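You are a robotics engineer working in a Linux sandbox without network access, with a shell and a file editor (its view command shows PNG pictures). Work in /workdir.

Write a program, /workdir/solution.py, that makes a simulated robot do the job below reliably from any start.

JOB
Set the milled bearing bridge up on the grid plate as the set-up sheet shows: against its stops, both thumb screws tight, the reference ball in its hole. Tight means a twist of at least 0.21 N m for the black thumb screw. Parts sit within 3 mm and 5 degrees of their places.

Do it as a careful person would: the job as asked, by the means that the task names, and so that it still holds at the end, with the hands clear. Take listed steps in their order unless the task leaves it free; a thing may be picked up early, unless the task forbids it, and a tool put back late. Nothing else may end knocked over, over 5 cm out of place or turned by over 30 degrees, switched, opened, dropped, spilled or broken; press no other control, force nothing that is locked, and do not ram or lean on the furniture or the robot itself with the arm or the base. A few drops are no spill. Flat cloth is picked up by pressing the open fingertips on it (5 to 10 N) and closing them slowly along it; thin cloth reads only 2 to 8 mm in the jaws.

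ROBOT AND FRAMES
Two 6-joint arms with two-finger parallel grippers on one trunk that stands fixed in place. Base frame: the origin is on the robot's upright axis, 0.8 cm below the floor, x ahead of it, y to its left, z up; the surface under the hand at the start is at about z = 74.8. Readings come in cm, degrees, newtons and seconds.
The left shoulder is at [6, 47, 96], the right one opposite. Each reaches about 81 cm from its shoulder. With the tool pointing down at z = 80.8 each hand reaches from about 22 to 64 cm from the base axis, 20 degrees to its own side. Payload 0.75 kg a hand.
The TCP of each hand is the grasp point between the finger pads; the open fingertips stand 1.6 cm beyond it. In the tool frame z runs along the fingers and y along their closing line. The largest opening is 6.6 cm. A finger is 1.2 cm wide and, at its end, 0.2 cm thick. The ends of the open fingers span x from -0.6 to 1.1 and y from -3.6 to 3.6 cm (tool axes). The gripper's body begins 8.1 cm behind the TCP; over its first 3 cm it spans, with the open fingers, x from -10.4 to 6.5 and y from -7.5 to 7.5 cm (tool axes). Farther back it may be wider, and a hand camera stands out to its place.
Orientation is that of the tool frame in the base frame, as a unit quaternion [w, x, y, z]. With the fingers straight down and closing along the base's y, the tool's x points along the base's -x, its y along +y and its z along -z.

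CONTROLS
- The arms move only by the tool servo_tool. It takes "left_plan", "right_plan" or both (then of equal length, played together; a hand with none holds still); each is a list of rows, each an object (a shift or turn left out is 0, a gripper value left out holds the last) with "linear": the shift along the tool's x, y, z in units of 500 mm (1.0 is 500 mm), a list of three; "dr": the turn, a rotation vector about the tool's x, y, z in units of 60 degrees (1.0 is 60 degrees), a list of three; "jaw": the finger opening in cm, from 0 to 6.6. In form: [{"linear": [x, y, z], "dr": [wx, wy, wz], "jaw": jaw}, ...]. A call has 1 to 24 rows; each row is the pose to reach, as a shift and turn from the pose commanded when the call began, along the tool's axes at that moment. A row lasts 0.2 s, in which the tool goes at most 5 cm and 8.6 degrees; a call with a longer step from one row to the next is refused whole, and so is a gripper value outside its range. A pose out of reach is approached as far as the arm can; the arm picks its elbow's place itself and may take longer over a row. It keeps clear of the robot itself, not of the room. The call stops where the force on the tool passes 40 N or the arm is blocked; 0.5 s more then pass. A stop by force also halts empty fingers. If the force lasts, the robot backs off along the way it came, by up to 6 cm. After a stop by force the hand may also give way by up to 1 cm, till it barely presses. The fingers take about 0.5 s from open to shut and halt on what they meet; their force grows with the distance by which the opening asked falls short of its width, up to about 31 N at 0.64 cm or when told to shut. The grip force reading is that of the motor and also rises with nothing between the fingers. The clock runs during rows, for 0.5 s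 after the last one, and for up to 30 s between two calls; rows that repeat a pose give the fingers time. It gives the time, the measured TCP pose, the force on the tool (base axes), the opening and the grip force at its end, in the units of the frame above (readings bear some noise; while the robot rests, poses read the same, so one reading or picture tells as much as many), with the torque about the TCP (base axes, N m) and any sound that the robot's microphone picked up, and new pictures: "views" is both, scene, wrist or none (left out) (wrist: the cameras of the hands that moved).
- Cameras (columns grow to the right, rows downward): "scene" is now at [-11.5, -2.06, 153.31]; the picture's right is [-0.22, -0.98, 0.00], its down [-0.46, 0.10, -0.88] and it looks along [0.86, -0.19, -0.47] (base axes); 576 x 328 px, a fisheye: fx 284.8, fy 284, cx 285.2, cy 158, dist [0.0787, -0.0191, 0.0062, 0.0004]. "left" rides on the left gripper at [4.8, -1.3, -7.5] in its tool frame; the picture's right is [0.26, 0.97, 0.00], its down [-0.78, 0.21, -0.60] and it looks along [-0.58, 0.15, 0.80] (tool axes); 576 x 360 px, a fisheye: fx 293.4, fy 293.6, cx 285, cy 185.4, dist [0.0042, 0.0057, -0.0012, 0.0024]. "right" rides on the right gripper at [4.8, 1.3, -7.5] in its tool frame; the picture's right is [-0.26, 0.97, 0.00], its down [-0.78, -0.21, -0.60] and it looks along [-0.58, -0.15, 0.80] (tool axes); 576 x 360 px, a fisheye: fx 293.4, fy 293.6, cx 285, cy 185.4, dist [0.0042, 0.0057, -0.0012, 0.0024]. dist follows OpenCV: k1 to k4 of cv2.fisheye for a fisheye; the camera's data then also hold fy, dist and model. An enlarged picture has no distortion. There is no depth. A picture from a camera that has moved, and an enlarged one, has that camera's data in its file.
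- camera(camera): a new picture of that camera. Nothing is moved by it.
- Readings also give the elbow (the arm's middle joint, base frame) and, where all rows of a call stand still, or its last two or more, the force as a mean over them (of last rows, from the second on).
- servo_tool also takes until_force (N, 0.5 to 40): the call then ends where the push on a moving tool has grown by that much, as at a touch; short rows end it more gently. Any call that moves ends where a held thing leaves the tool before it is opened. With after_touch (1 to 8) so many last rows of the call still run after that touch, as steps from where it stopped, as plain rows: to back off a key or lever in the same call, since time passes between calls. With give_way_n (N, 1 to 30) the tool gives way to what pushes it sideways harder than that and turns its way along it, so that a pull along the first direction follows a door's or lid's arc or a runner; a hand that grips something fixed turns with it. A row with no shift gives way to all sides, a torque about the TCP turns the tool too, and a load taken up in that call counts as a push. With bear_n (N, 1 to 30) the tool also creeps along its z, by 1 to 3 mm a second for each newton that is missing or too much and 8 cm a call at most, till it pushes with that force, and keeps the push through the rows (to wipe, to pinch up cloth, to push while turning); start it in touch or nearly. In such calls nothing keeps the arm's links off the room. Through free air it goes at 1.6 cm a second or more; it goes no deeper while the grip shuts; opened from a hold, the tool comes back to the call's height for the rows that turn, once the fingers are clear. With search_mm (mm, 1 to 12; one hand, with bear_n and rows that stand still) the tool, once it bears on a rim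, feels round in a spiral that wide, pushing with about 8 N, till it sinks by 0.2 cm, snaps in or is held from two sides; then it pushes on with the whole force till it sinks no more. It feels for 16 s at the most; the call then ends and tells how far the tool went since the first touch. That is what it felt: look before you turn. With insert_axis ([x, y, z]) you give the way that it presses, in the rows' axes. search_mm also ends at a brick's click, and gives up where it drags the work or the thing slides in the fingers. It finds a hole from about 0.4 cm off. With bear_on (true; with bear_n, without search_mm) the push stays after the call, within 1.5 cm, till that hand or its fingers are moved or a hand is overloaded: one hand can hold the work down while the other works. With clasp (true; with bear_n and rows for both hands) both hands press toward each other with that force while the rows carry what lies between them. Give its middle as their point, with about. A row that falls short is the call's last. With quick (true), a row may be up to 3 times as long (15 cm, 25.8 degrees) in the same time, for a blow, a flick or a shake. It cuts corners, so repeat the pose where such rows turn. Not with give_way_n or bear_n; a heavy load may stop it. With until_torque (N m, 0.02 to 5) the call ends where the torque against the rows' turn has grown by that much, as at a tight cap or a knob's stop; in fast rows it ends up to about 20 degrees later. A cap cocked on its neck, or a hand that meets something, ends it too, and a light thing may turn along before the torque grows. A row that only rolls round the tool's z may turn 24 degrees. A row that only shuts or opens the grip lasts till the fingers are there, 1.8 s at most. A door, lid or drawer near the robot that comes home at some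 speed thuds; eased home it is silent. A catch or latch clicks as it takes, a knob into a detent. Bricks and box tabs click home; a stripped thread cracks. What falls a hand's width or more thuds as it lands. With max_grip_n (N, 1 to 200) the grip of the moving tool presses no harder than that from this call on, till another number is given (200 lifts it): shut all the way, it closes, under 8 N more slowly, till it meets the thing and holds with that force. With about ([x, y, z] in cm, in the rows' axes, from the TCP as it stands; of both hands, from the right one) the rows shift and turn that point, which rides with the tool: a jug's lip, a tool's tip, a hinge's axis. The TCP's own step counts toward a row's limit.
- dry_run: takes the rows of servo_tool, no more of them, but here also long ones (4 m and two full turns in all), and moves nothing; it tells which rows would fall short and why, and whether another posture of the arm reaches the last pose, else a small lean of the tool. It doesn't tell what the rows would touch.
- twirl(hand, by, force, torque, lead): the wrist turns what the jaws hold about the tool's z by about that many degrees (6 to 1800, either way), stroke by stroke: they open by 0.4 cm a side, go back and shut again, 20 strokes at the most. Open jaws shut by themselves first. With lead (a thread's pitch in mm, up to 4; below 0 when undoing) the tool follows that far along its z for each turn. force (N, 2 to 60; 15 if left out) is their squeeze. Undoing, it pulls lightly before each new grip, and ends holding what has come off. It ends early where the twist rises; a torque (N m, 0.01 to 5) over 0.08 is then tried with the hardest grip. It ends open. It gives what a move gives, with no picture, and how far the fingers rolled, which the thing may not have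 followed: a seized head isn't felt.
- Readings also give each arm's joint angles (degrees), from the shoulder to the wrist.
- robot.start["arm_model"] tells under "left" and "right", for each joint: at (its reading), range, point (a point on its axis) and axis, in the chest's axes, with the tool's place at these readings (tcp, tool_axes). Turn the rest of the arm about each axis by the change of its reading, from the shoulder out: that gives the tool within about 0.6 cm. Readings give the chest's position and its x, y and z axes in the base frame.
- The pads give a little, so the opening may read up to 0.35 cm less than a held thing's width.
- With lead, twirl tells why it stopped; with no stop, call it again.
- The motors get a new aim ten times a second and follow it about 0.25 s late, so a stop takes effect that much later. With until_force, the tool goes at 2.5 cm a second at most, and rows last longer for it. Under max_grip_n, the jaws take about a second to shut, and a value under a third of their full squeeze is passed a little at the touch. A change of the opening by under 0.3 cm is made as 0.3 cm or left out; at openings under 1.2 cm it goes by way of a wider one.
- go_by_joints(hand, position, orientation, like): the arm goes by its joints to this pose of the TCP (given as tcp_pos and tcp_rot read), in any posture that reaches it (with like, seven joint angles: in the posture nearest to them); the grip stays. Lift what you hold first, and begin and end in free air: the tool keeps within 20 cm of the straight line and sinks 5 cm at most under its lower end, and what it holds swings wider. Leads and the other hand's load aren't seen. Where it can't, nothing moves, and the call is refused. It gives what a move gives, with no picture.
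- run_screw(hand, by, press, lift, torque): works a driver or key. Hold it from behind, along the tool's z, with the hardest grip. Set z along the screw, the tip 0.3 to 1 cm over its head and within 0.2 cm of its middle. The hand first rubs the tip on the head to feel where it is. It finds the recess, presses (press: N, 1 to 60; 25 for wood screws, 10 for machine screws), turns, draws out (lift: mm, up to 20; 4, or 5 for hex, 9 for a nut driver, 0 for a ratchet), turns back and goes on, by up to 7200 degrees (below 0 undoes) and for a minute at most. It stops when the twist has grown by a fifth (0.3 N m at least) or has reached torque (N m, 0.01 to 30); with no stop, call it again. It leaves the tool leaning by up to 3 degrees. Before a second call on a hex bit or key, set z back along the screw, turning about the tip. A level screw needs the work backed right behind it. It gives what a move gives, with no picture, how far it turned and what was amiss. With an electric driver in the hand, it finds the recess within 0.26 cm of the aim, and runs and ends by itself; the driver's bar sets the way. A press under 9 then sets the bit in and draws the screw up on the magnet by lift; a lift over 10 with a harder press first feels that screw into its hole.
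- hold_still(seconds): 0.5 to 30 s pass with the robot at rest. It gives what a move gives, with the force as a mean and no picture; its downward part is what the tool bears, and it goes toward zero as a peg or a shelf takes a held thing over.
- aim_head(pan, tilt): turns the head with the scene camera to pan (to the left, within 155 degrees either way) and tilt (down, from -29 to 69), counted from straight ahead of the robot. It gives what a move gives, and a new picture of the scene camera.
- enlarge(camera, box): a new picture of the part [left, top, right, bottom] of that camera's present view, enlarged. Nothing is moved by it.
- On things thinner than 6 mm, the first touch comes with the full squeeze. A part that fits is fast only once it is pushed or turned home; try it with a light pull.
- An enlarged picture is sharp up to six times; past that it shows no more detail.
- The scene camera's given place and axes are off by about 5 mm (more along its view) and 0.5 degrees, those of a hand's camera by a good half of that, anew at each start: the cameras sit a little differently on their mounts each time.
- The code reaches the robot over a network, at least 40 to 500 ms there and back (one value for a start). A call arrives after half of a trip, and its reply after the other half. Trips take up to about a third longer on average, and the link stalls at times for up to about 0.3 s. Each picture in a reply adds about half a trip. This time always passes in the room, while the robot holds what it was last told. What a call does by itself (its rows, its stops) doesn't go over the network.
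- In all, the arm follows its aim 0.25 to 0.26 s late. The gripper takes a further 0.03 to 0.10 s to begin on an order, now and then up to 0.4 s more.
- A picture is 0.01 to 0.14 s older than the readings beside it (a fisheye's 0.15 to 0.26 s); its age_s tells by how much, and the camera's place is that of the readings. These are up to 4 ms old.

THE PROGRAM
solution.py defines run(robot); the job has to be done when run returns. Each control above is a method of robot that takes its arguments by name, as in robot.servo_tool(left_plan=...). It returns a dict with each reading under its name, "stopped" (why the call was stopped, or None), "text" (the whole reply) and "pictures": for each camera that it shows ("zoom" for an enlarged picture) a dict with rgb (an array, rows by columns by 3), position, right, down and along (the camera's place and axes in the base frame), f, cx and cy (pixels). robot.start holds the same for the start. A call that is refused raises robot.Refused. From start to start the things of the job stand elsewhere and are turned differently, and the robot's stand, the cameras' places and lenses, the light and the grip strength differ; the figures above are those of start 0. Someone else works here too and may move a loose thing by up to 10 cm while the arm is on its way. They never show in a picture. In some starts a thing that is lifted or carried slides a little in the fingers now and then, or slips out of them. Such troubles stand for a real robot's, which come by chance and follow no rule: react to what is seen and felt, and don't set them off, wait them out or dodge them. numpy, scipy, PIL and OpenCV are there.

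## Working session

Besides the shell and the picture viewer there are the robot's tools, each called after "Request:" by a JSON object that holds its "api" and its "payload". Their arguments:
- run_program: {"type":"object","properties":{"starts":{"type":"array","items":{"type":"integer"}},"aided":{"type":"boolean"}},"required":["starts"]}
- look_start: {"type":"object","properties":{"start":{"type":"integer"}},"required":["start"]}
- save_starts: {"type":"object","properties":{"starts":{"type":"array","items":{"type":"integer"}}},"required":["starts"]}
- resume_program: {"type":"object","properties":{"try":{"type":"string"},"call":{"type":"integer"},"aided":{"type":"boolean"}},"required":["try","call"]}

Start 0 reads:
time_s: 0.0
left_tcp_pos: [39.42, 33.1, 107.73]
left_tcp_rot: [-0.007, 0.002, 1.0, 0.003]
left_wrist_force: [0.8, -0.1, 0.2]
left_ft_torque: [0.03, 0.05, 0.01]
left_finger_gap: 6.6
left_finger_force: 0.0
left_joint angles: [22.6, 1.2, 0.0, 85.3, -0.1, 94.4, 22.4]
left_elbow: [12.09, 44.48, 125.89]
right_tcp_pos: [38.87, -62.27, 103.75]
right_tcp_rot: [-0.014, 0.001, 1.0, 0.006]
right_wrist_force: [1.1, 0.0, 0.2]
right_ft_torque: [0.04, 0.01, 0.0]
right_finger_gap: 6.6
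right_finger_force: 0.0
right_joint angles: [-24.9, 1.9, 0.0, 92.1, 0.0, 87.8, -24.8]
right_elbow: [12.31, -49.88, 125.81]
chest position: [-0.0, 0.01, 95.99]
chest axes: [[1.0, -0.0002, 0.0], [0.0002, 1.0, 0.0], [0.0, 0.0, 1.0]]
head pan, tilt: [-12.6, 28.0]
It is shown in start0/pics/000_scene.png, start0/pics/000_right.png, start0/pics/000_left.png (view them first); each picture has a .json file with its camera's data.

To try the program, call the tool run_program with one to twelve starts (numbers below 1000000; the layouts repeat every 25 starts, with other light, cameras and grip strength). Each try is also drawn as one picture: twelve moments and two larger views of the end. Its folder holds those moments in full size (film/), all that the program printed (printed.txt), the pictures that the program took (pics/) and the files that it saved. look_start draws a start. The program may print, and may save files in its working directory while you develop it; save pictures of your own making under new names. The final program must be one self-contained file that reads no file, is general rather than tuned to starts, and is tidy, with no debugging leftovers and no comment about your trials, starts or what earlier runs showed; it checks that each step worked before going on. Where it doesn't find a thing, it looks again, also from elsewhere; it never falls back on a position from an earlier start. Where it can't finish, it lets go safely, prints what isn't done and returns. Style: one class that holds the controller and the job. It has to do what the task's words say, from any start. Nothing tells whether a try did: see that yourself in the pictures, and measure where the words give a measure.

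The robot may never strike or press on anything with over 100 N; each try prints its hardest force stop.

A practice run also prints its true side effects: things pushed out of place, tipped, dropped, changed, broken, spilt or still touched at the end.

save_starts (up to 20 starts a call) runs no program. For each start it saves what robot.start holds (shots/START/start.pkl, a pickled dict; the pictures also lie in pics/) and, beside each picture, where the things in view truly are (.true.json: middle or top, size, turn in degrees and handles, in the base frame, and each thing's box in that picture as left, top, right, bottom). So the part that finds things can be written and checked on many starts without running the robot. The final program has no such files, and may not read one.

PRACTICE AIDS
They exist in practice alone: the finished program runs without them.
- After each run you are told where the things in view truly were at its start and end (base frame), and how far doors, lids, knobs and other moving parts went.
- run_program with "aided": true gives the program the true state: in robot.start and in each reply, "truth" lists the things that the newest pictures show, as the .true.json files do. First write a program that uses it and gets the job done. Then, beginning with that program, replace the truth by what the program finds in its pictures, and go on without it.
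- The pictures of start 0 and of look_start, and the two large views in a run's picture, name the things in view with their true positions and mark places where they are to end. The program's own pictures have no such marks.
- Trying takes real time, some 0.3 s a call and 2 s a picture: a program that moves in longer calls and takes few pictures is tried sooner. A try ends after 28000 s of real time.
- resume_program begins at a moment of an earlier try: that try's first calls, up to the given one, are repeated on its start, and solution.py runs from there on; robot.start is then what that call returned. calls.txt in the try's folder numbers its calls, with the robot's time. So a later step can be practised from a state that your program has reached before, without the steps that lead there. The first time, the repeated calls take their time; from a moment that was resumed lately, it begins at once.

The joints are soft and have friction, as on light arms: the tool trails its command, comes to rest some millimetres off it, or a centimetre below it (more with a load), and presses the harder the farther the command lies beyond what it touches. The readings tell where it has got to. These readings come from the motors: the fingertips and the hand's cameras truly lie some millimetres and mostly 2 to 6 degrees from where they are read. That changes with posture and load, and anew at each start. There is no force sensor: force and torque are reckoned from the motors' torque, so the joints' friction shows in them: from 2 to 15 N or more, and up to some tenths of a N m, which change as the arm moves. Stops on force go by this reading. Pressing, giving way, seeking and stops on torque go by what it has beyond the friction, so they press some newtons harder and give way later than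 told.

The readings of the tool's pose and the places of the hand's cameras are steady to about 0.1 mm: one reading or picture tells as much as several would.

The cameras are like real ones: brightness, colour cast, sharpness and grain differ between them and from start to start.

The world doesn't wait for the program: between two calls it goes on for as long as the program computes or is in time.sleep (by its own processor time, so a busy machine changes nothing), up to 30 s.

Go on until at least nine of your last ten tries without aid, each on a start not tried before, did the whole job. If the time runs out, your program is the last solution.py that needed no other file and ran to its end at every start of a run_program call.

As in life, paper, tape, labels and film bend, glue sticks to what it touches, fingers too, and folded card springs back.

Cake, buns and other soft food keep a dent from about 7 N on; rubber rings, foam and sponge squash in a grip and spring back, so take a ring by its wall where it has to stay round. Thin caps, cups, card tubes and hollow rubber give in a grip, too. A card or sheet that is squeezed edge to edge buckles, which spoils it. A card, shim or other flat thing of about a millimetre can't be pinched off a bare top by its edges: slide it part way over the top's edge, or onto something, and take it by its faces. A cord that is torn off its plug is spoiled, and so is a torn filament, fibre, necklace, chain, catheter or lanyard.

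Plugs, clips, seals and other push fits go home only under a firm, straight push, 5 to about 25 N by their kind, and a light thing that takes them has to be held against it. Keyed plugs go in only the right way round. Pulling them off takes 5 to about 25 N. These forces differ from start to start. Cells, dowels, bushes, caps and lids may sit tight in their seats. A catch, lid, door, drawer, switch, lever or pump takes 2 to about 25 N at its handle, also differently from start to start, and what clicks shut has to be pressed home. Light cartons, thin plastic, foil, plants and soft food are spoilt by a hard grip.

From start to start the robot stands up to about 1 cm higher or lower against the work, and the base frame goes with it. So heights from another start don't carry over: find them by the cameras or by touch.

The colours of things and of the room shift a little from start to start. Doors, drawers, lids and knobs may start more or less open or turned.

```bash
cd /workdir && ls -laR . | head -50 && cat start0/pics/*.json
```

```text
.:
total 16
drwxr-xr-x  4 agent agent 4096 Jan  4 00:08 .
drwxr-xr-x 22 root  root  4096 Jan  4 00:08 ..
drwxr-xr-x  2 agent agent 4096 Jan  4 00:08 pics
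drwxr-xr-x  3 agent agent 4096 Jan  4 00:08 start0

./pics:
total 8
drwxr-xr-x 2 agent agent 4096 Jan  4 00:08 .
drwxr-xr-x 4 agent agent 4096 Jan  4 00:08 ..

./start0:
total 12
drwxr-xr-x 3 agent agent 4096 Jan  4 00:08 .
drwxr-xr-x 4 agent agent 4096 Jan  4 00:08 ..
drwxr-xr-x 2 agent agent 4096 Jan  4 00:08 pics

./start0/pics:
total 836
drwxr-xr-x 2 agent agent   4096 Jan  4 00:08 .
drwxr-xr-x 3 agent agent   4096 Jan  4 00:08 ..
-rw-r--r-- 1 agent agent    271 Jan  1  1970 000_left.json
-rw-r--r-- 1 agent agent 266180 Jan  1  1970 000_left.png
-rw-r--r-- 1 agent agent    273 Jan  1  1970 000_right.json
-rw-r--r-- 1 agent agent 240090 Jan  1  1970 000_right.png
-rw-r--r-- 1 agent agent    271 Jan  1  1970 000_scene.json
-rw-r--r-- 1 agent agent 326380 Jan  1  1970 000_scene.png
{"position": [34.7, 31.78, 115.23], "right": [-0.2524, 0.9675, 0.0101], "down": [0.7848, 0.1986, 0.5872], "along": [0.5661, 0.1561, -0.8094], "f": 293.4, "cx": 285.0, "cy": 185.4, "fy": 293.6, "dist": [0.0042, 0.0057, -0.0012, 0.0024], "model": "fisheye", "age_s": 0.192}{"position": [34.29, -61.03, 111.33], "right": [0.2591, 0.9659, 0.0053], "down": [0.7911, -0.2154, 0.5724], "along": [0.554, -0.1441, -0.8199], "f": 293.4, "cx": 285.0, "cy": 185.4, "fy": 293.6, "dist": [0.0042, 0.0057, -0.0012, 0.0024], "model": "fisheye", "age_s": 0.184}{"position": [-11.5, -2.06, 153.31], "right": [-0.218, -0.976, 0.0], "down": [-0.4584, 0.1024, -0.8828], "along": [0.8616, -0.1924, -0.4697], "f": 284.8, "cx": 285.2, "cy": 158.0, "fy": 284.0, "dist": [0.0787, -0.0191, 0.0062, 0.0004], "model": "fisheye", "age_s": 0.211}
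```

View /workdir/start0/pics/000_scene.png

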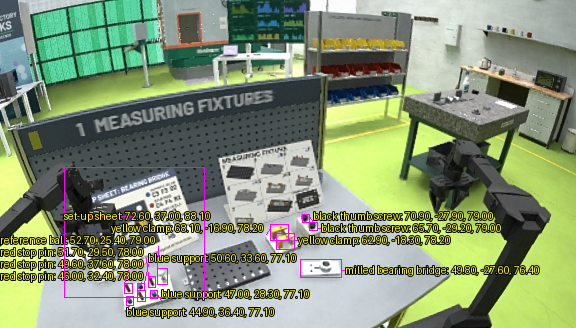

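View /workdir/start0/pics/000_right.png

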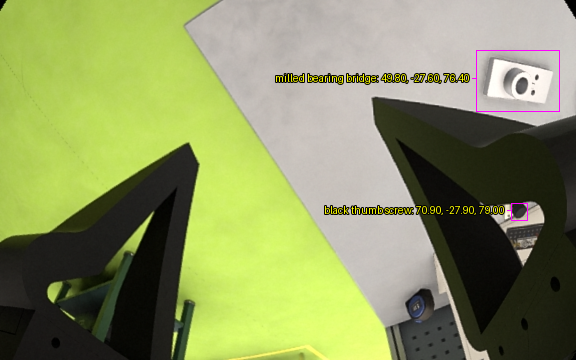

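View /workdir/start0/pics/000_left.png

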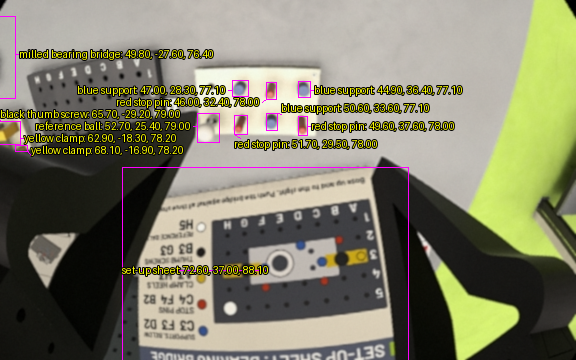

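Request:
{"api": "save_starts", "payload": {"starts": [0,1,2,3,4,5,6,7,8,9,10,11,12,13,14,15,16,17,18,19]}}

```text
shots/0: start.pkl, pics/000_scene.true.json, pics/000_right.true.json, pics/000_left.true.json
shots/1: start.pkl, pics/000_scene.true.json, pics/000_right.true.json, pics/000_left.true.json
shots/2: start.pkl, pics/000_scene.true.json, pics/000_right.true.json, pics/000_left.true.json
shots/3: start.pkl, pics/000_scene.true.json, pics/000_right.true.json, pics/000_left.true.json
shots/4: start.pkl, pics/000_scene.true.json, pics/000_right.true.json, pics/000_left.true.json
shots/5: start.pkl, pics/000_scene.true.json, pics/000_right.true.json, pics/000_left.true.json
shots/6: start.pkl, pics/000_scene.true.json, pics/000_right.true.json, pics/000_left.true.json
shots/7: start.pkl, pics/000_scene.true.json, pics/000_right.true.json, pics/000_left.true.json
shots/8: start.pkl, pics/000_scene.true.json, pics/000_right.true.json, pics/000_left.true.json
shots/9: start.pkl, pics/000_scene.true.json, pics/000_right.true.json, pics/000_left.true.json
shots/10: start.pkl, pics/000_scene.true.json, pics/000_right.true.json, pics/000_left.true.json
shots/11: start.pkl, pics/000_scene.true.json, pics/000_right.true.json, pics/000_left.true.json
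shots/12: start.pkl, pics/000_scene.true.json, pics/000_right.true.json, pics/000_left.true.json
shots/13: start.pkl, pics/000_scene.true.json, pics/000_right.true.json, pics/000_left.true.json
shots/14: start.pkl, pics/000_scene.true.json, pics/000_right.true.json, pics/000_left.true.json
shots/15: start.pkl, pics/000_scene.true.json, pics/000_right.true.json, pics/000_left.true.json
shots/16: start.pkl, pics/000_scene.true.json, pics/000_right.true.json, pics/000_left.true.json
shots/17: start.pkl, pics/000_scene.true.json, pics/000_right.true.json, pics/000_left.true.json
shots/18: start.pkl, pics/000_scene.true.json, pics/000_right.true.json, pics/000_left.true.json
shots/19: start.pkl, pics/000_scene.true.json, pics/000_right.true.json, pics/000_left.true.json
```

```bash
cd /workdir && nproc && free -g && python3 -c "import cv2, scipy, numpy, PIL; print(cv2.__version__, scipy.__version__, numpy.__version__, PIL.__version__)"; python3 --version; pip list 2>/dev/null | head -80
```

```text
2
               total        used        free      shared  buff/cache   available
Mem:               3           0           3           0           0           3
Swap:              0           0           0
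4.12.0 1.16.1 2.3.5 12.3.0
Python 3.13.15
```

```bash
cd /workdir && ls -R shots/0 && cat shots/0/pics/000_scene.true.json && echo && python3 -c "
import pickle
d=pickle.load(open('shots/0/start.pkl','rb'))
for k,v in d.items():
    if k=='pictures':
        for c,p in v.items():
            print(c,{a:(b if a!='rgb' else b.shape) for a,b in p.items()})
    else: print(k,':',v)
"
```

```text
shots/0:
pics
start.pkl

shots/0/pics:
000_left.json
000_left.png
000_left.true.json
000_right.json
000_right.png
000_right.true.json
000_scene.json
000_scene.png
000_scene.true.json
{"time_s": 0.0, "things": [{"name": "blue support", "centre": [44.9, 36.4, 77.1], "size": [1.6, 1.6, 3.1], "yaw": -76.0, "tilt": 0, "foot_top_z": [75.5, 78.6], "box": [126, 296, 133, 305]}, {"name": "red stop pin", "centre": [46.0, 32.4, 78.0], "size": [1.2, 1.2, 5.1], "yaw": -76.0, "tilt": 0, "foot_top_z": [75.5, 80.6], "box": [137, 290, 145, 301]}, {"name": "blue support", "centre": [47.0, 28.3, 77.1], "size": [1.6, 1.6, 3.1], "yaw": -76.0, "tilt": 0, "foot_top_z": [75.5, 78.6], "box": [150, 290, 157, 298]}, {"name": "red stop pin", "centre": [49.6, 37.6, 78.0], "size": [1.2, 1.2, 5.1], "yaw": -76.0, "tilt": 0, "foot_top_z": [75.5, 80.6], "box": [124, 283, 132, 293]}, {"name": "blue support", "centre": [50.6, 33.6, 77.1], "size": [1.6, 1.6, 3.1], "yaw": -76.0, "tilt": 0, "foot_top_z": [75.5, 78.6], "box": [137, 283, 144, 290]}, {"name": "red stop pin", "centre": [51.7, 29.5, 78.0], "size": [1.2, 1.2, 5.1], "yaw": -76.0, "tilt": 0, "foot_top_z": [75.5, 80.6], "box": [148, 276, 155, 287]}, {"name": "reference ball", "centre": [52.7, 25.4, 79.0], "size": [2.5, 2.5, 7.0], "yaw": -76.0, "tilt": 0, "foot_top_z": [75.5, 82.6], "box": [157, 268, 167, 284]}, {"name": "milled bearing bridge", "centre": [49.8,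 -27.6, 76.4], "size": [13.7, 5.8, 3.2], "yaw": -102.0, "tilt": 0, "foot_top_z": [74.8, 78.0], "box": [300, 259, 341, 277]}, {"name": "yellow clamp", "centre": [62.9, -18.3, 78.2], "size": [6.3, 2.0, 5.3], "yaw": -76.0, "tilt": 0, "foot_top_z": [75.5, 80.8], "box": [276, 233, 294, 249]}, {"name": "yellow clamp", "centre": [68.1, -16.9, 78.2], "size": [6.3, 2.0, 5.3], "yaw": -76.0, "tilt": 0, "foot_top_z": [75.5, 80.8], "box": [270, 224, 288, 240]}, {"name": "black thumb screw", "centre": [65.7, -29.2, 79.0], "size": [2.8, 2.8, 6.9], "yaw": -76.0, "tilt": 0, "foot_top_z": [75.5, 82.4], "box": [309, 222, 317, 230]}, {"name": "black thumb screw", "centre": [70.9, -27.9, 79.0], "size": [2.8, 2.8, 6.9], "yaw": -76.0, "tilt": 0, "foot_top_z": [75.5, 82.4], "box": [302, 214, 309, 222]}, {"name": "set-up sheet", "centre": [72.6, 37.0, 88.1], "size": [42.0, 19.3, 26.5], "yaw": -63.0, "tilt": 0, "foot_top_z": [74.8, 101.4], "box": [64, 167, 204, 297]}]}
stopped : None
text : time_s: 0.0
left_tcp_pos: [39.42, 33.1, 107.73]
left_tcp_rot: [-0.007, 0.002, 1.0, 0.003]
left_wrist_force: [0.8, -0.1, 0.2]
left_ft_torque: [0.03, 0.05, 0.01]
left_finger_gap: 6.6
left_finger_force: 0.0
left_joint angles: [22.6, 1.2, 0.0, 85.3, -0.1, 94.4, 22.4]
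left_elbow: [12.09, 44.48, 125.89]
right_tcp_pos: [38.87, -62.27, 103.75]
right_tcp_rot: [-0.014, 0.001, 1.0, 0.006]
right_wrist_force: [1.1, 0.0, 0.2]
right_ft_torque: [0.04, 0.01, 0.0]
right_finger_gap: 6.6
right_finger_force: 0.0
right_joint angles: [-24.9, 1.9, 0.0, 92.1, 0.0, 87.8, -24.8]
right_elbow: [12.31, -49.88, 125.81]
chest position: [-0.0, 0.01, 95.99]
chest axes: [[1.0, -0.0002, 0.0], [0.0002, 1.0, 0.0], [0.0, 0.0, 1.0]]
head pan, tilt: [-12.6, 28.0]
time_s : 0.0
left_tcp_pos : [39.42, 33.1, 107.73]
left_tcp_rot : [-0.007, 0.002, 1.0, 0.003]
left_wrist_force : [0.8, -0.1, 0.2]
left_ft_torque : [0.03, 0.05, 0.01]
left_finger_gap : 6.6
left_finger_force : 0.0
left_joint angles : [22.6, 1.2, 0.0, 85.3, -0.1, 94.4, 22.4]
left_elbow : [12.09, 44.48, 125.89]
right_tcp_pos : [38.87, -62.27, 103.75]
right_tcp_rot : [-0.014, 0.001, 1.0, 0.006]
right_wrist_force : [1.1, 0.0, 0.2]
right_ft_torque : [0.04, 0.01, 0.0]
right_finger_gap : 6.6
right_finger_force : 0.0
right_joint angles : [-24.9, 1.9, 0.0, 92.1, 0.0, 87.8, -24.8]
right_elbow : [12.31, -49.88, 125.81]
chest position : [-0.0, 0.01, 95.99]
chest axes : [[1.0, -0.0002, 0.0], [0.0002, 1.0, 0.0], [0.0, 0.0, 1.0]]
head pan, tilt : [-12.6, 28.0]
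scene {'position': array([-11.5 ,  -2.06, 153.31]), 'right': array([-0.218, -0.976,  0.   ]), 'down': array([-0.4584,  0.1024, -0.8828]), 'along': array([ 0.8616, -0.1924, -0.4697]), 'f': 284.8, 'cx': 285.2, 'cy': 158.0, 'fy': 284.0, 'dist': array([ 0.0787, -0.0191,  0.0062,  0.0004]), 'model': 'fisheye', 'age_s': 0.211, 'rgb': (328, 576, 3)}
right {'position': array([ 34.29, -61.03, 111.33]), 'right': array([0.2591, 0.9659, 0.0053]), 'down': array([ 0.7911, -0.2154,  0.5724]), 'along': array([ 0.554 , -0.1441, -0.8199]), 'f': 293.4, 'cx': 285.0, 'cy': 185.4, 'fy': 293.6, 'dist': array([ 0.0042,  0.0057, -0.0012,  0.0024]), 'model': 'fisheye', 'age_s': 0.184, 'rgb': (360, 576, 3)}
left {'position': array([ 34.7 ,  31.78, 115.23]), 'right': array([-0.2524,  0.9675,  0.0101]), 'down': array([0.7848, 0.1986, 0.5872]), 'along': array([ 0.5661,  0.1561, -0.8094]), 'f': 293.4, 'cx': 285.0, 'cy': 185.4, 'fy': 293.6, 'dist': array([ 0.0042,  0.0057, -0.0012,  0.0024]), 'model': 'fisheye', 'age_s': 0.192, 'rgb': (360, 576, 3)}
arm_model : {'left': {'at': [22.6, 1.18, 0.0, 85.33, -0.06, 94.4, 22.39], 'range': [[-175.0, 175.0], [-104.0, 70.0], [0.0, 0.0], [2.0, 178.0], [-175.0, 175.0], [-105.0, 126.0], [-175.0, 175.0]], 'point': [[6.0, 47.0, -4.81], [6.0, 47.0, 0.0], [6.0, 47.0, 0.0], [12.07, 44.47, 29.87], [30.5, 36.8, 31.09], [39.71, 32.96, 31.7], [39.56, 33.04, 21.23]], 'axis': [[0.0, 0.0, -1.0], [0.3844, 0.9232, 0.0], [0.0, 0.0, 0.0], [0.3844, 0.9232, 0.0], [-0.9215, 0.3836, -0.061], [0.3843, 0.9232, 0.001], [0.0142, -0.007, 0.9999]], 'slides': [False, False, False, False, False, False, False], 'tcp': [39.43, 33.1, 11.73], 'tool_axes': [[-0.9999, 0.0028, 0.0134], [0.0029, 1.0, 0.007], [-0.0134, 0.007, -0.9999]]}, 'right': {'at': [-24.92, 1.9, 0.0, 92.07, 0.01, 87.79, -24.82], 'range':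 [[-175.0, 175.0], [-104.0, 70.0], [0.0, 0.0], [2.0, 178.0], [-175.0, 175.0], [-105.0, 126.0], [-175.0, 175.0]], 'point': [[6.0, -47.0, -4.8], [6.0, -47.0, 0.0], [6.0, -47.0, 0.0], [12.3, -49.93, 29.79], [30.4, -58.33, 28.4], [39.44, -62.54, 27.71], [39.15, -62.4, 17.24]], 'axis': [[0.0, 0.0, 1.0], [0.4213, 0.9069, 0.0], [0.0, 0.0, 0.0], [0.4213, 0.9069, 0.0], [0.9047, -0.4203, -0.0693], [0.4213, 0.9069, 0.0001], [-0.0279, 0.0131, -0.9995]], 'slides': [False, False, False, False, False, False, False], 'tcp': [38.89, -62.27, 7.74], 'tool_axes': [[-0.9996, 0.0022, 0.0271], [0.0026, 0.9999, 0.013], [-0.0271, 0.0131, -0.9995]]}}
```

Request:
{"api": "save_starts", "payload": {"starts": [20,21,22,23,24]}}

```text
shots/20: start.pkl, pics/000_scene.true.json, pics/000_right.true.json, pics/000_left.true.json
shots/21: start.pkl, pics/000_scene.true.json, pics/000_right.true.json, pics/000_left.true.json
shots/22: start.pkl, pics/000_scene.true.json, pics/000_right.true.json, pics/000_left.true.json
shots/23: start.pkl, pics/000_scene.true.json, pics/000_right.true.json, pics/000_left.true.json
shots/24: start.pkl, pics/000_scene.true.json, pics/000_right.true.json, pics/000_left.true.json
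```

Request:
{"api": "look_start", "payload": {"start": 1}}

```text
time_s: 0.0
left_tcp_pos: [38.24, 28.71, 105.14]
left_tcp_rot: [-0.007, 0.001, 1.0, 0.003]
left_wrist_force: [0.5, -0.1, -0.2]
left_ft_torque: [-0.02, -0.02, 0.0]
left_finger_gap: 6.6
left_finger_force: 0.1
left_joint angles: [29.5, 2.8, 0.0, 88.3, 0.1, 90.0, 29.4]
left_elbow: [12.39, 43.39, 125.68]
right_tcp_pos: [36.46, -66.65, 102.25]
right_tcp_rot: [-0.012, 0.001, 1.0, 0.008]
right_wrist_force: [-0.2, 0.6, -1.0]
right_ft_torque: [-0.02, -0.02, -0.02]
right_finger_gap: 6.6
right_finger_force: 0.1
right_joint angles: [-32.8, 2.1, 0.0, 94.7, -0.1, 84.9, -32.7]
right_elbow: [11.9, -50.81, 125.78]
chest position: [-0.02, 0.0, 96.0]
chest axes: [[1.0, 0.0, 0.0], [0.0, 1.0, 0.0], [0.0, 0.0, 1.0]]
head pan, tilt: [-3.3, 32.2]
pictures: runs/003_start1/pics/000_scene.png, runs/003_start1/pics/000_right.png, runs/003_start1/pics/000_left.png
```

```bash
cd /workdir && mkdir -p dev && cat > dev/mont.py <<'E'
import sys, cv2, numpy as np
def mont(files, cols, out, scale=1.0, label=True):
    ims=[]
    for f in files:
        im=cv2.imread(f) if isinstance(f,str) else f
        if scale!=1: im=cv2.resize(im,None,fx=scale,fy=scale,interpolation=cv2.INTER_CUBIC if scale>1 else cv2.INTER_AREA)
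        if label and isinstance(f,str): cv2.putText(im,f[-32:],(3,12),0,0.4,(0,0,255),1)
        ims.append(im)
    h=max(i.shape[0] for i in ims); w=max(i.shape[1] for i in ims)
    rows=(len(ims)+cols-1)//cols
    M=np.zeros((rows*h,cols*w,3),np.uint8)
    for k,i in enumerate(ims):
        M[(k//cols)*h:(k//cols)*h+i.shape[0],(k%cols)*w:(k%cols)*w+i.shape[1]]=i
    cv2.imwrite(out,M)
if __name__=='__main__':
    mont(sys.argv[4:],int(sys.argv[1]),sys.argv[3],float(sys.argv[2]))
E
python3 dev/mont.py 3 1 /tmp/m1.png $(for i in 0 1 2 3 4 5 6 7 8 9 10 11; do echo shots/$i/pics/000_scene.png; done); python3 dev/mont.py 3 1 /tmp/m2.png $(for i in 12 13 14 15 16 17 18 19 20 21 22 23; do echo shots/$i/pics/000_scene.png; done)
python3 - <<'E'
import json,pickle
for s in range(25):
    T={}
    for c in ['scene','left','right']:
        for t in json.load(open(f'/workdir/shots/{s}/pics/000_{c}.true.json'))['things']:
            T[(t['name'],tuple(t['centre']))]=t
    d=pickle.load(open(f'/workdir/shots/{s}/start.pkl','rb'))
    print('--',s,d['left_tcp_pos'],d['right_tcp_pos'],d['head pan, tilt'],len(T))
    seen=set()
    for (n,c),t in T.items():
        if n in seen: continue
        seen.add(n)
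        print('   ',n,c,t['size'],t['yaw'],t['foot_top_z'],{k:v for k,v in t.items() if k not in('name','centre','size','yaw','foot_top_z','box','tilt')})
E
```

```text
-- 0 [39.42, 33.1, 107.73] [38.87, -62.27, 103.75] [-12.6, 28.0] 13
    blue support (44.9, 36.4, 77.1) [1.6, 1.6, 3.1] -76.0 [75.5, 78.6] {}
    red stop pin (46.0, 32.4, 78.0) [1.2, 1.2, 5.1] -76.0 [75.5, 80.6] {}
    reference ball (52.7, 25.4, 79.0) [2.5, 2.5, 7.0] -76.0 [75.5, 82.6] {}
    milled bearing bridge (49.8, -27.6, 76.4) [13.7, 5.8, 3.2] -102.0 [74.8, 78.0] {}
    yellow clamp (62.9, -18.3, 78.2) [6.3, 2.0, 5.3] -76.0 [75.5, 80.8] {}
    black thumb screw (65.7, -29.2, 79.0) [2.8, 2.8, 6.9] -76.0 [75.5, 82.4] {}
    set-up sheet (72.6, 37.0, 88.1) [42.0, 19.3, 26.5] -63.0 [74.8, 101.4] {}
-- 1 [38.24, 28.71, 105.14] [36.46, -66.65, 102.25] [-3.3, 32.2] 13
    blue support (49.4, 29.9, 75.6) [1.6, 1.6, 3.1] -83.0 [74.1, 77.2] {}
    red stop pin (49.9, 25.8, 76.6) [1.2, 1.2, 5.1] -83.0 [74.0, 79.1] {}
    reference ball (55.7, 18.0, 77.6) [2.5, 2.5, 7.0] -83.0 [74.1, 81.1] {}
    milled bearing bridge (47.7, -35.0, 75.0) [13.7, 5.8, 3.2] -89.0 [73.4, 76.6] {}
    yellow clamp (60.3, -26.6, 76.7) [6.3, 2.0, 5.3] -83.0 [74.1, 79.4] {}
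    black thumb screw (61.7, -37.8, 77.5) [2.8, 2.8, 6.9] -83.0 [74.1, 81.0] {}
    set-up sheet (76.9, 23.3, 86.6) [42.0, 19.3, 26.5] -83.0 [73.4, 99.9] {}
-- 2 [45.35, 30.01, 98.65] [36.34, -67.01, 105.6] [14.6, 62.3] 12
    blue support (49.4, 29.2, 76.6) [1.6, 1.6, 3.1] -82.0 [75.1, 78.2] {}
    red stop pin (50.0, 25.1, 77.6) [1.2, 1.2, 5.1] -82.0 [75.0, 80.1] {}
    reference ball (55.8, 17.4, 78.6) [2.5, 2.5, 7.0] -82.0 [75.1, 82.1] {}
    milled bearing bridge (45.4, -33.7, 76.0) [13.7, 5.8, 3.2] -49.0 [74.3, 77.6] {}
    yellow clamp (60.7, -27.2, 77.7) [6.3, 2.0, 5.3] -82.0 [75.0, 80.4] {}
    black thumb screw (62.2, -38.5, 78.5) [2.8, 2.8, 6.9] -82.0 [75.0, 81.9] {}
    set-up sheet (79.9, 23.7, 87.6) [42.0, 19.3, 26.5] -68.0 [74.3, 100.9] {}
-- 3 [41.26, 31.6, 100.66] [38.59, -63.08, 104.99] [23.3, 66.4] 13
    blue support (46.1, 35.6, 76.1) [1.6, 1.6, 3.1] -77.0 [74.5, 77.6] {}
    red stop pin (47.1, 31.5, 77.1) [1.2, 1.2, 5.1] -77.0 [74.5, 79.6] {}
    reference ball (53.7, 24.5, 78.1) [2.5, 2.5, 7.0] -77.0 [74.5, 81.6] {}
    milled bearing bridge (41.0, -17.5, 75.4) [13.7, 5.8, 3.2] -94.0 [73.8, 77.0] {}
    yellow clamp (63.0, -19.4, 77.2) [6.3, 2.0, 5.3] -77.0 [74.5, 79.8] {}
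    black thumb screw (65.6, -30.5, 78.0) [2.8, 2.8, 6.9] -77.0 [74.5, 81.4] {}
    set-up sheet (74.4, 32.4, 87.1) [42.0, 19.3, 26.5] -62.0 [73.8, 100.4] {}
-- 4 [36.31, 20.58, 101.83] [36.76, -66.24, 104.15] [-3.3, 35.8] 12
    blue support (51.4, 31.0, 76.1) [1.6, 1.6, 3.1] -83.0 [74.5, 77.6] {}
    red stop pin (52.0, 26.8, 77.0) [1.2, 1.2, 5.1] -83.0 [74.5, 79.6] {}
    reference ball (57.8, 19.1, 78.0) [2.5, 2.5, 7.0] -83.0 [74.5, 81.6] {}
    milled bearing bridge (41.0, -24.8, 75.4) [13.7, 5.8, 3.2] -68.0 [73.8, 77.0] {}
    yellow clamp (62.6, -25.5, 77.1) [6.3, 2.0, 5.3] -83.0 [74.5, 79.8] {}
    black thumb screw (64.0, -36.7, 77.9) [2.8, 2.8, 6.9] -83.0 [74.5, 81.4] {}
-- 5 [18.77, 47.05, 91.31] [18.81, -46.97, 91.38] [-56.4, 65.1] 11
    blue support (57.2, -13.1, 76.6) [1.6, 1.6, 3.1] -125.0 [75.0, 78.1] {}
    red stop pin (54.8, -16.6, 77.5) [1.2, 1.2, 5.1] -125.0 [75.0, 80.1] {}
    reference ball (53.9, -26.2, 78.5) [2.5, 2.5, 7.0] -125.0 [75.0, 82.1] {}
    yellow clamp (27.0, -62.1, 77.7) [6.3, 2.0, 5.3] -125.0 [75.0, 80.3] {}
    black thumb screw (20.4, -71.4, 78.5) [2.8, 2.8, 6.9] -125.0 [75.0, 81.9] {}
    leaflet (42.6, -81.5, 87.6) [42.0, 19.3, 26.5] -128.0 [74.3, 100.8] {}
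-- 6 [37.28, 18.69, 102.15] [32.67, -71.49, 100.08] [18.3, 51.2] 12
    blue support (54.8, 19.7, 76.3) [1.6, 1.6, 3.1] -78.0 [74.8, 77.9] {}
    red stop pin (55.7, 15.6, 77.3) [1.2, 1.2, 5.1] -78.0 [74.7, 79.9] {}
    reference ball (62.1, 8.3, 78.3) [2.5, 2.5, 7.0] -78.0 [74.8, 81.8] {}
    milled bearing bridge (47.0, -33.3, 75.7) [13.7, 5.8, 3.2] -96.0 [74.1, 77.3] {}
    yellow clamp (70.1, -35.9, 77.4) [6.3, 2.0, 5.3] -78.0 [74.8, 80.1] {}
    black thumb screw (72.3, -47.0, 78.2) [2.8, 2.8, 6.9] -78.0 [74.8, 81.7] {}
-- 7 [36.8, 19.69, 101.29] [37.49, -18.14, 98.53] [-30.7, 46.9] 10
    blue support (56.6, 23.6, 76.7) [1.6, 1.6, 3.1] -87.0 [75.1, 78.2] {}
    red stop pin (56.9, 19.4, 77.6) [1.2, 1.2, 5.1] -87.0 [75.1, 80.2] {}
    reference ball (62.1, 11.3, 78.7) [2.5, 2.5, 7.0] -87.0 [75.1, 82.2] {}
    milled bearing bridge (51.0, -37.5, 76.0) [13.7, 5.8, 3.2] -71.0 [74.4, 77.6] {}
    yellow clamp (63.6, -33.5, 77.8) [6.3, 2.0, 5.3] -87.0 [75.1, 80.4] {}
-- 8 [36.15, 20.88, 102.74] [33.96, -9.33, 102.64] [-5.3, 68.8] 12
    blue support (49.6, 30.9, 76.1) [1.6, 1.6, 3.1] -82.0 [74.6, 77.7] {}
    red stop pin (50.2, 26.8, 77.1) [1.2, 1.2, 5.1] -82.0 [74.5, 79.6] {}
    reference ball (56.1, 19.1, 78.1) [2.5, 2.5, 7.0] -82.0 [74.6, 81.6] {}
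    milled bearing bridge (50.0, -25.6, 75.5) [13.7, 5.8, 3.2] -88.0 [73.8, 77.1] {}
    yellow clamp (60.9, -25.5, 77.2) [6.3, 2.0, 5.3] -82.0 [74.5, 79.9] {}
    black thumb screw (62.5, -36.8, 78.0) [2.8, 2.8, 6.9] -82.0 [74.5, 81.4] {}
-- 9 [37.04, 26.48, 105.21] [39.25, -13.72, 97.43] [-25.2, 68.8] 12
    blue support (56.3, 29.2, 76.4) [1.6, 1.6, 3.1] -89.0 [74.8, 77.9] {}
    red stop pin (56.4, 25.0, 77.3) [1.2, 1.2, 5.1] -89.0 [74.8, 79.9] {}
    reference ball (61.3, 16.7, 78.4) [2.5, 2.5, 7.0] -89.0 [74.8, 81.9] {}
    milled bearing bridge (47.3, -34.5, 75.7) [13.7, 5.8, 3.2] -92.0 [74.1, 77.3] {}
    yellow clamp (60.9, -28.2, 77.5) [6.3, 2.0, 5.3] -89.0 [74.8, 80.1] {}
    black thumb screw (61.1, -39.5, 78.3) [2.8, 2.8, 6.9] -89.0 [74.8, 81.7] {}
-- 10 [35.85, 21.38, 104.37] [33.17, -11.86, 102.68] [-12.2, 29.9] 12
    blue support (50.6, 28.6, 77.1) [1.6, 1.6, 3.1] -85.0 [75.5, 78.6] {}
    red stop pin (50.9, 24.5, 78.1) [1.2, 1.2, 5.1] -85.0 [75.5, 80.6] {}
    reference ball (56.5, 16.5, 79.1) [2.5, 2.5, 7.0] -85.0 [75.5, 82.6] {}
    milled bearing bridge (37.1, -31.0, 76.4) [13.7, 5.8, 3.2] -74.0 [74.8, 78.0] {}
    yellow clamp (59.4, -28.3, 78.2) [6.3, 2.0, 5.3] -85.0 [75.5, 80.8] {}
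    black thumb screw (60.4, -39.6, 79.0) [2.8, 2.8, 6.9] -85.0 [75.5, 82.4] {}
-- 11 [28.61, -2.85, 95.37] [17.31, -80.98, 97.78] [-42.1, 31.8] 9
    blue support (54.6, -48.9, 76.5) [1.6, 1.6, 3.1] -134.0 [75.0, 78.1] {}
    red stop pin (51.7, -51.9, 77.5) [1.2, 1.2, 5.1] -134.0 [74.9, 80.0] {}
    reference ball (49.2, -61.3, 78.5) [2.5, 2.5, 7.0] -134.0 [75.0, 82.0] {}
    milled bearing bridge (8.4, -73.2, 75.9) [13.7, 5.8, 3.2] -158.0 [74.2, 77.5] {}
    yellow clamp (17.1, -92.5, 77.6) [6.3, 2.0, 5.3] -134.0 [74.9, 80.3] {}
    black thumb screw (9.1, -100.7, 78.4) [2.8, 2.8, 6.9] -134.0 [74.9, 81.8] {}
    leaflet (40.2, -112.2, 87.5) [42.0, 19.3, 26.5] -137.0 [74.2, 100.8] {}
-- 12 [32.26, 26.64, 107.44] [34.91, -4.32, 95.76] [10.1, 42.8] 11
    blue support (50.5, 32.3, 76.8) [1.6, 1.6, 3.1] -81.0 [75.3, 78.4] {}
    red stop pin (51.2, 28.1, 77.8) [1.2, 1.2, 5.1] -81.0 [75.2, 80.4] {}
    reference ball (57.2, 20.6, 78.8) [2.5, 2.5, 7.0] -81.0 [75.3, 82.3] {}
    milled bearing bridge (55.0, -25.1, 76.2) [13.7, 5.8, 3.2] -78.0 [74.6, 77.8] {}
    yellow clamp (63.2, -23.9, 77.9) [6.3, 2.0, 5.3] -81.0 [75.3, 80.6] {}
    black thumb screw (70.4, -34.2, 78.7) [2.8, 2.8, 6.9] -81.0 [75.3, 82.2] {}
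-- 13 [35.93, 28.67, 100.15] [35.02, -4.11, 100.0] [8.3, 56.4] 12
    blue support (49.6, 31.3, 76.2) [1.6, 1.6, 3.1] -83.0 [74.7, 77.8] {}
    red stop pin (50.1, 27.1, 77.2) [1.2, 1.2, 5.1] -83.0 [74.6, 79.7] {}
    reference ball (55.9, 19.3, 78.2) [2.5, 2.5, 7.0] -83.0 [74.7, 81.7] {}
    milled bearing bridge (36.4, -18.8, 75.6) [13.7, 5.8, 3.2] -45.0 [74.0, 77.2] {}
    yellow clamp (60.3, -25.3, 77.3) [6.3, 2.0, 5.3] -83.0 [74.7, 80.0] {}
    black thumb screw (61.7, -36.6, 78.1) [2.8, 2.8, 6.9] -83.0 [74.7, 81.6] {}
-- 14 [18.62, 47.04, 91.16] [18.56, -46.98, 91.1] [-33.8, 35.5] 6
    reference ball (53.3, -27.4, 78.6) [2.5, 2.5, 7.0] -128.0 [75.1, 82.2] {}
    yellow clamp (24.7, -61.9, 77.7) [6.3, 2.0, 5.3] -128.0 [75.1, 80.4] {}
    black thumb screw (17.6, -70.8, 78.5) [2.8, 2.8, 6.9] -128.0 [75.1, 82.0] {}
    leaflet (45.9, -81.6, 87.7) [42.0, 19.3, 26.5] -139.0 [74.4, 100.9] {}
-- 15 [36.61, 66.6, 105.85] [35.09, -22.6, 101.89] [-15.5, 32.2] 9
    red stop pin (57.9, 6.3, 76.3) [1.2, 1.2, 5.1] -103.0 [73.8, 78.9] {}
    blue support (56.9, 2.2, 75.4) [1.6, 1.6, 3.1] -103.0 [73.8, 76.9] {}
    reference ball (60.7, -3.0, 77.3) [2.5, 2.5, 7.0] -103.0 [73.8, 80.9] {}
    milled bearing bridge (33.7, -34.0, 74.7) [13.7, 5.8, 3.2] -129.0 [73.1, 76.3] {}
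    yellow clamp (49.7, -46.5, 76.5) [6.3, 2.0, 5.3] -103.0 [73.8, 79.1] {}
    black thumb screw (47.2, -57.5, 77.3) [2.8, 2.8, 6.9] -103.0 [73.8, 80.7] {}
-- 16 [35.14, 30.55, 97.71] [28.43, -4.72, 106.81] [-21.7, 41.7] 12
    blue support (46.8, 31.7, 75.5) [1.6, 1.6, 3.1] -79.0 [74.0, 77.1] {}
    red stop pin (47.6, 27.6, 76.5) [1.2, 1.2, 5.1] -79.0 [73.9, 79.0] {}
    reference ball (54.0, 20.3, 77.5) [2.5, 2.5, 7.0] -79.0 [74.0, 81.0] {}
    milled bearing bridge (48.5, -29.1, 74.9) [13.7, 5.8, 3.2] -65.0 [73.2, 76.5] {}
    yellow clamp (61.7, -23.9, 76.6) [6.3, 2.0, 5.3] -79.0 [73.9, 79.3] {}
    black thumb screw (63.9, -35.0, 77.4) [2.8, 2.8, 6.9] -79.0 [73.9, 80.8] {}
-- 17 [43.33, 28.74, 103.05] [36.09, -67.45, 106.35] [-2.0, 67.6] 13
    blue support (51.5, 29.1, 75.8) [1.6, 1.6, 3.1] -85.0 [74.2, 77.3] {}
    red stop pin (51.9, 24.9, 76.7) [1.2, 1.2, 5.1] -85.0 [74.2, 79.3] {}
    reference ball (57.4, 16.9, 77.7) [2.5, 2.5, 7.0] -85.0 [74.2, 81.3] {}
    milled bearing bridge (38.0, -22.5, 75.1) [13.7, 5.8, 3.2] -74.0 [73.5, 76.7] {}
    yellow clamp (60.0, -27.9, 76.8) [6.3, 2.0, 5.3] -85.0 [74.2, 79.5] {}
    black thumb screw (61.0, -39.2, 77.6) [2.8, 2.8, 6.9] -85.0 [74.2, 81.1] {}
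    set-up sheet (78.0, 20.4, 86.8) [42.0, 19.3, 26.5] -90.0 [73.5, 100.0] {}
-- 18 [35.46, 22.08, 100.95] [36.33, -66.71, 98.03] [17.5, 41.0] 12
    blue support (51.7, 30.0, 75.4) [1.6, 1.6, 3.1] -82.0 [73.9, 77.0] {}
    red stop pin (52.3, 25.9, 76.4) [1.2, 1.2, 5.1] -82.0 [73.8, 78.9] {}
    reference ball (58.1, 18.2, 77.4) [2.5, 2.5, 7.0] -82.0 [73.9, 80.9] {}
    milled bearing bridge (49.4, -27.0, 74.8) [13.7, 5.8, 3.2] -39.0 [73.2, 76.4] {}
    yellow clamp (63.0, -26.4, 76.5) [6.3, 2.0, 5.3] -82.0 [73.9, 79.2] {}
    black thumb screw (64.5, -37.7, 77.3) [2.8, 2.8, 6.9] -82.0 [73.9, 80.8] {}
-- 19 [37.74, 17.68, 98.92] [34.28, -7.95, 96.81] [-30.1, 60.8] 13
    blue support (50.6, 27.5, 75.3) [1.6, 1.6, 3.1] -85.0 [73.7, 76.8] {}
    red stop pin (51.0, 23.4, 76.2) [1.2, 1.2, 5.1] -85.0 [73.7, 78.8] {}
    reference ball (56.5, 15.4, 77.2) [2.5, 2.5, 7.0] -85.0 [73.7, 80.8] {}
    milled bearing bridge (49.5, -38.0, 74.6) [13.7, 5.8, 3.2] -60.0 [73.0, 76.2] {}
    yellow clamp (59.1, -29.4, 76.4) [6.3, 2.0, 5.3] -85.0 [73.7, 79.0] {}
    black thumb screw (60.1, -40.7, 77.2) [2.8, 2.8, 6.9] -85.0 [73.7, 80.6] {}
    set-up sheet (78.7, 22.1, 86.3) [42.0, 19.3, 26.5] -67.0 [73.0, 99.6] {}
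-- 20 [18.75, 47.06, 91.35] [18.43, -46.95, 90.96] [-36.8, 68.8] 7
    red stop pin (51.8, -31.2, 77.7) [1.2, 1.2, 5.1] -137.0 [75.1, 80.2] {}
    reference ball (48.7, -34.1, 78.7) [2.5, 2.5, 7.0] -137.0 [75.2, 82.2] {}
    yellow clamp (15.2, -63.9, 77.8) [6.3, 2.0, 5.3] -137.0 [75.2, 80.5] {}
    black thumb screw (6.9, -71.6, 78.6) [2.8, 2.8, 6.9] -137.0 [75.2, 82.1] {}
    leaflet (31.3, -85.2, 87.7) [42.0, 19.3, 26.5] -124.0 [74.5, 101.0] {}
-- 21 [34.46, 23.62, 105.37] [36.69, -66.42, 104.39] [1.1, 30.7] 12
    blue support (44.1, 29.0, 76.6) [1.6, 1.6, 3.1] -77.0 [75.0, 78.1] {}
    red stop pin (45.0, 24.9, 77.5) [1.2, 1.2, 5.1] -77.0 [75.0, 80.1] {}
    reference ball (51.6, 17.8, 78.5) [2.5, 2.5, 7.0] -77.0 [75.0, 82.1] {}
    milled bearing bridge (41.7, -24.0, 75.9) [13.7, 5.8, 3.2] -84.0 [74.3, 77.5] {}
    yellow clamp (60.6, -26.1, 77.7) [6.3, 2.0, 5.3] -77.0 [75.0, 80.3] {}
    black thumb screw (63.1, -37.2, 78.5) [2.8, 2.8, 6.9] -77.0 [75.0, 81.9] {}
-- 22 [40.5, 30.1, 99.94] [37.75, -64.63, 103.93] [19.6, 31.4] 13
    blue support (48.2, 33.5, 76.8) [1.6, 1.6, 3.1] -80.0 [75.3, 78.4] {}
    red stop pin (48.9, 29.3, 77.8) [1.2, 1.2, 5.1] -80.0 [75.2, 80.3] {}
    reference ball (55.1, 21.9, 78.8) [2.5, 2.5, 7.0] -80.0 [75.3, 82.3] {}
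    milled bearing bridge (43.0, -21.1, 76.2) [13.7, 5.8, 3.2] -85.0 [74.6, 77.8] {}
    yellow clamp (61.8, -22.5, 77.9) [6.3, 2.0, 5.3] -80.0 [75.2, 80.6] {}
    black thumb screw (63.7, -33.7, 78.7) [2.8, 2.8, 6.9] -80.0 [75.3, 82.2] {}
    set-up sheet (78.0, 29.0, 87.8) [42.0, 19.3, 26.5] -80.0 [74.6, 101.1] {}
-- 23 [36.56, 20.05, 102.45] [34.21, -8.13, 96.79] [-31.4, 57.7] 12
    blue support (54.7, 25.6, 75.7) [1.6, 1.6, 3.1] -90.0 [74.1, 77.2] {}
    red stop pin (54.7, 21.4, 76.7) [1.2, 1.2, 5.1] -90.0 [74.1, 79.2] {}
    reference ball (59.6, 13.0, 77.7) [2.5, 2.5, 7.0] -90.0 [74.1, 81.2] {}
    milled bearing bridge (39.2, -35.4, 75.0) [13.7, 5.8, 3.2] -110.0 [73.4, 76.6] {}
    yellow clamp (58.6, -31.8, 76.8) [6.3, 2.0, 5.3] -90.0 [74.1, 79.4] {}
    black thumb screw (58.7, -43.2, 77.6) [2.8, 2.8, 6.9] -90.0 [74.1, 81.0] {}
-- 24 [35.21, 22.47, 104.95] [34.85, -5.09, 100.53] [17.7, 42.1] 13
    blue support (48.8, 31.3, 75.5) [1.6, 1.6, 3.1] -81.0 [74.0, 77.1] {}
    red stop pin (49.4, 27.2, 76.5) [1.2, 1.2, 5.1] -81.0 [73.9, 79.0] {}
    reference ball (55.4, 19.6, 77.5) [2.5, 2.5, 7.0] -81.0 [74.0, 81.0] {}
    milled bearing bridge (45.2, -25.6, 74.9) [13.7, 5.8, 3.2] -82.0 [73.3, 76.5] {}
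    yellow clamp (61.0, -24.9, 76.6) [6.3, 2.0, 5.3] -81.0 [74.0, 79.3] {}
    black thumb screw (62.7, -36.2, 77.4) [2.8, 2.8, 6.9] -81.0 [74.0, 80.9] {}
    set-up sheet (73.4, 23.5, 86.5) [42.0, 19.3, 26.5] -77.0 [73.3, 99.8] {}
```

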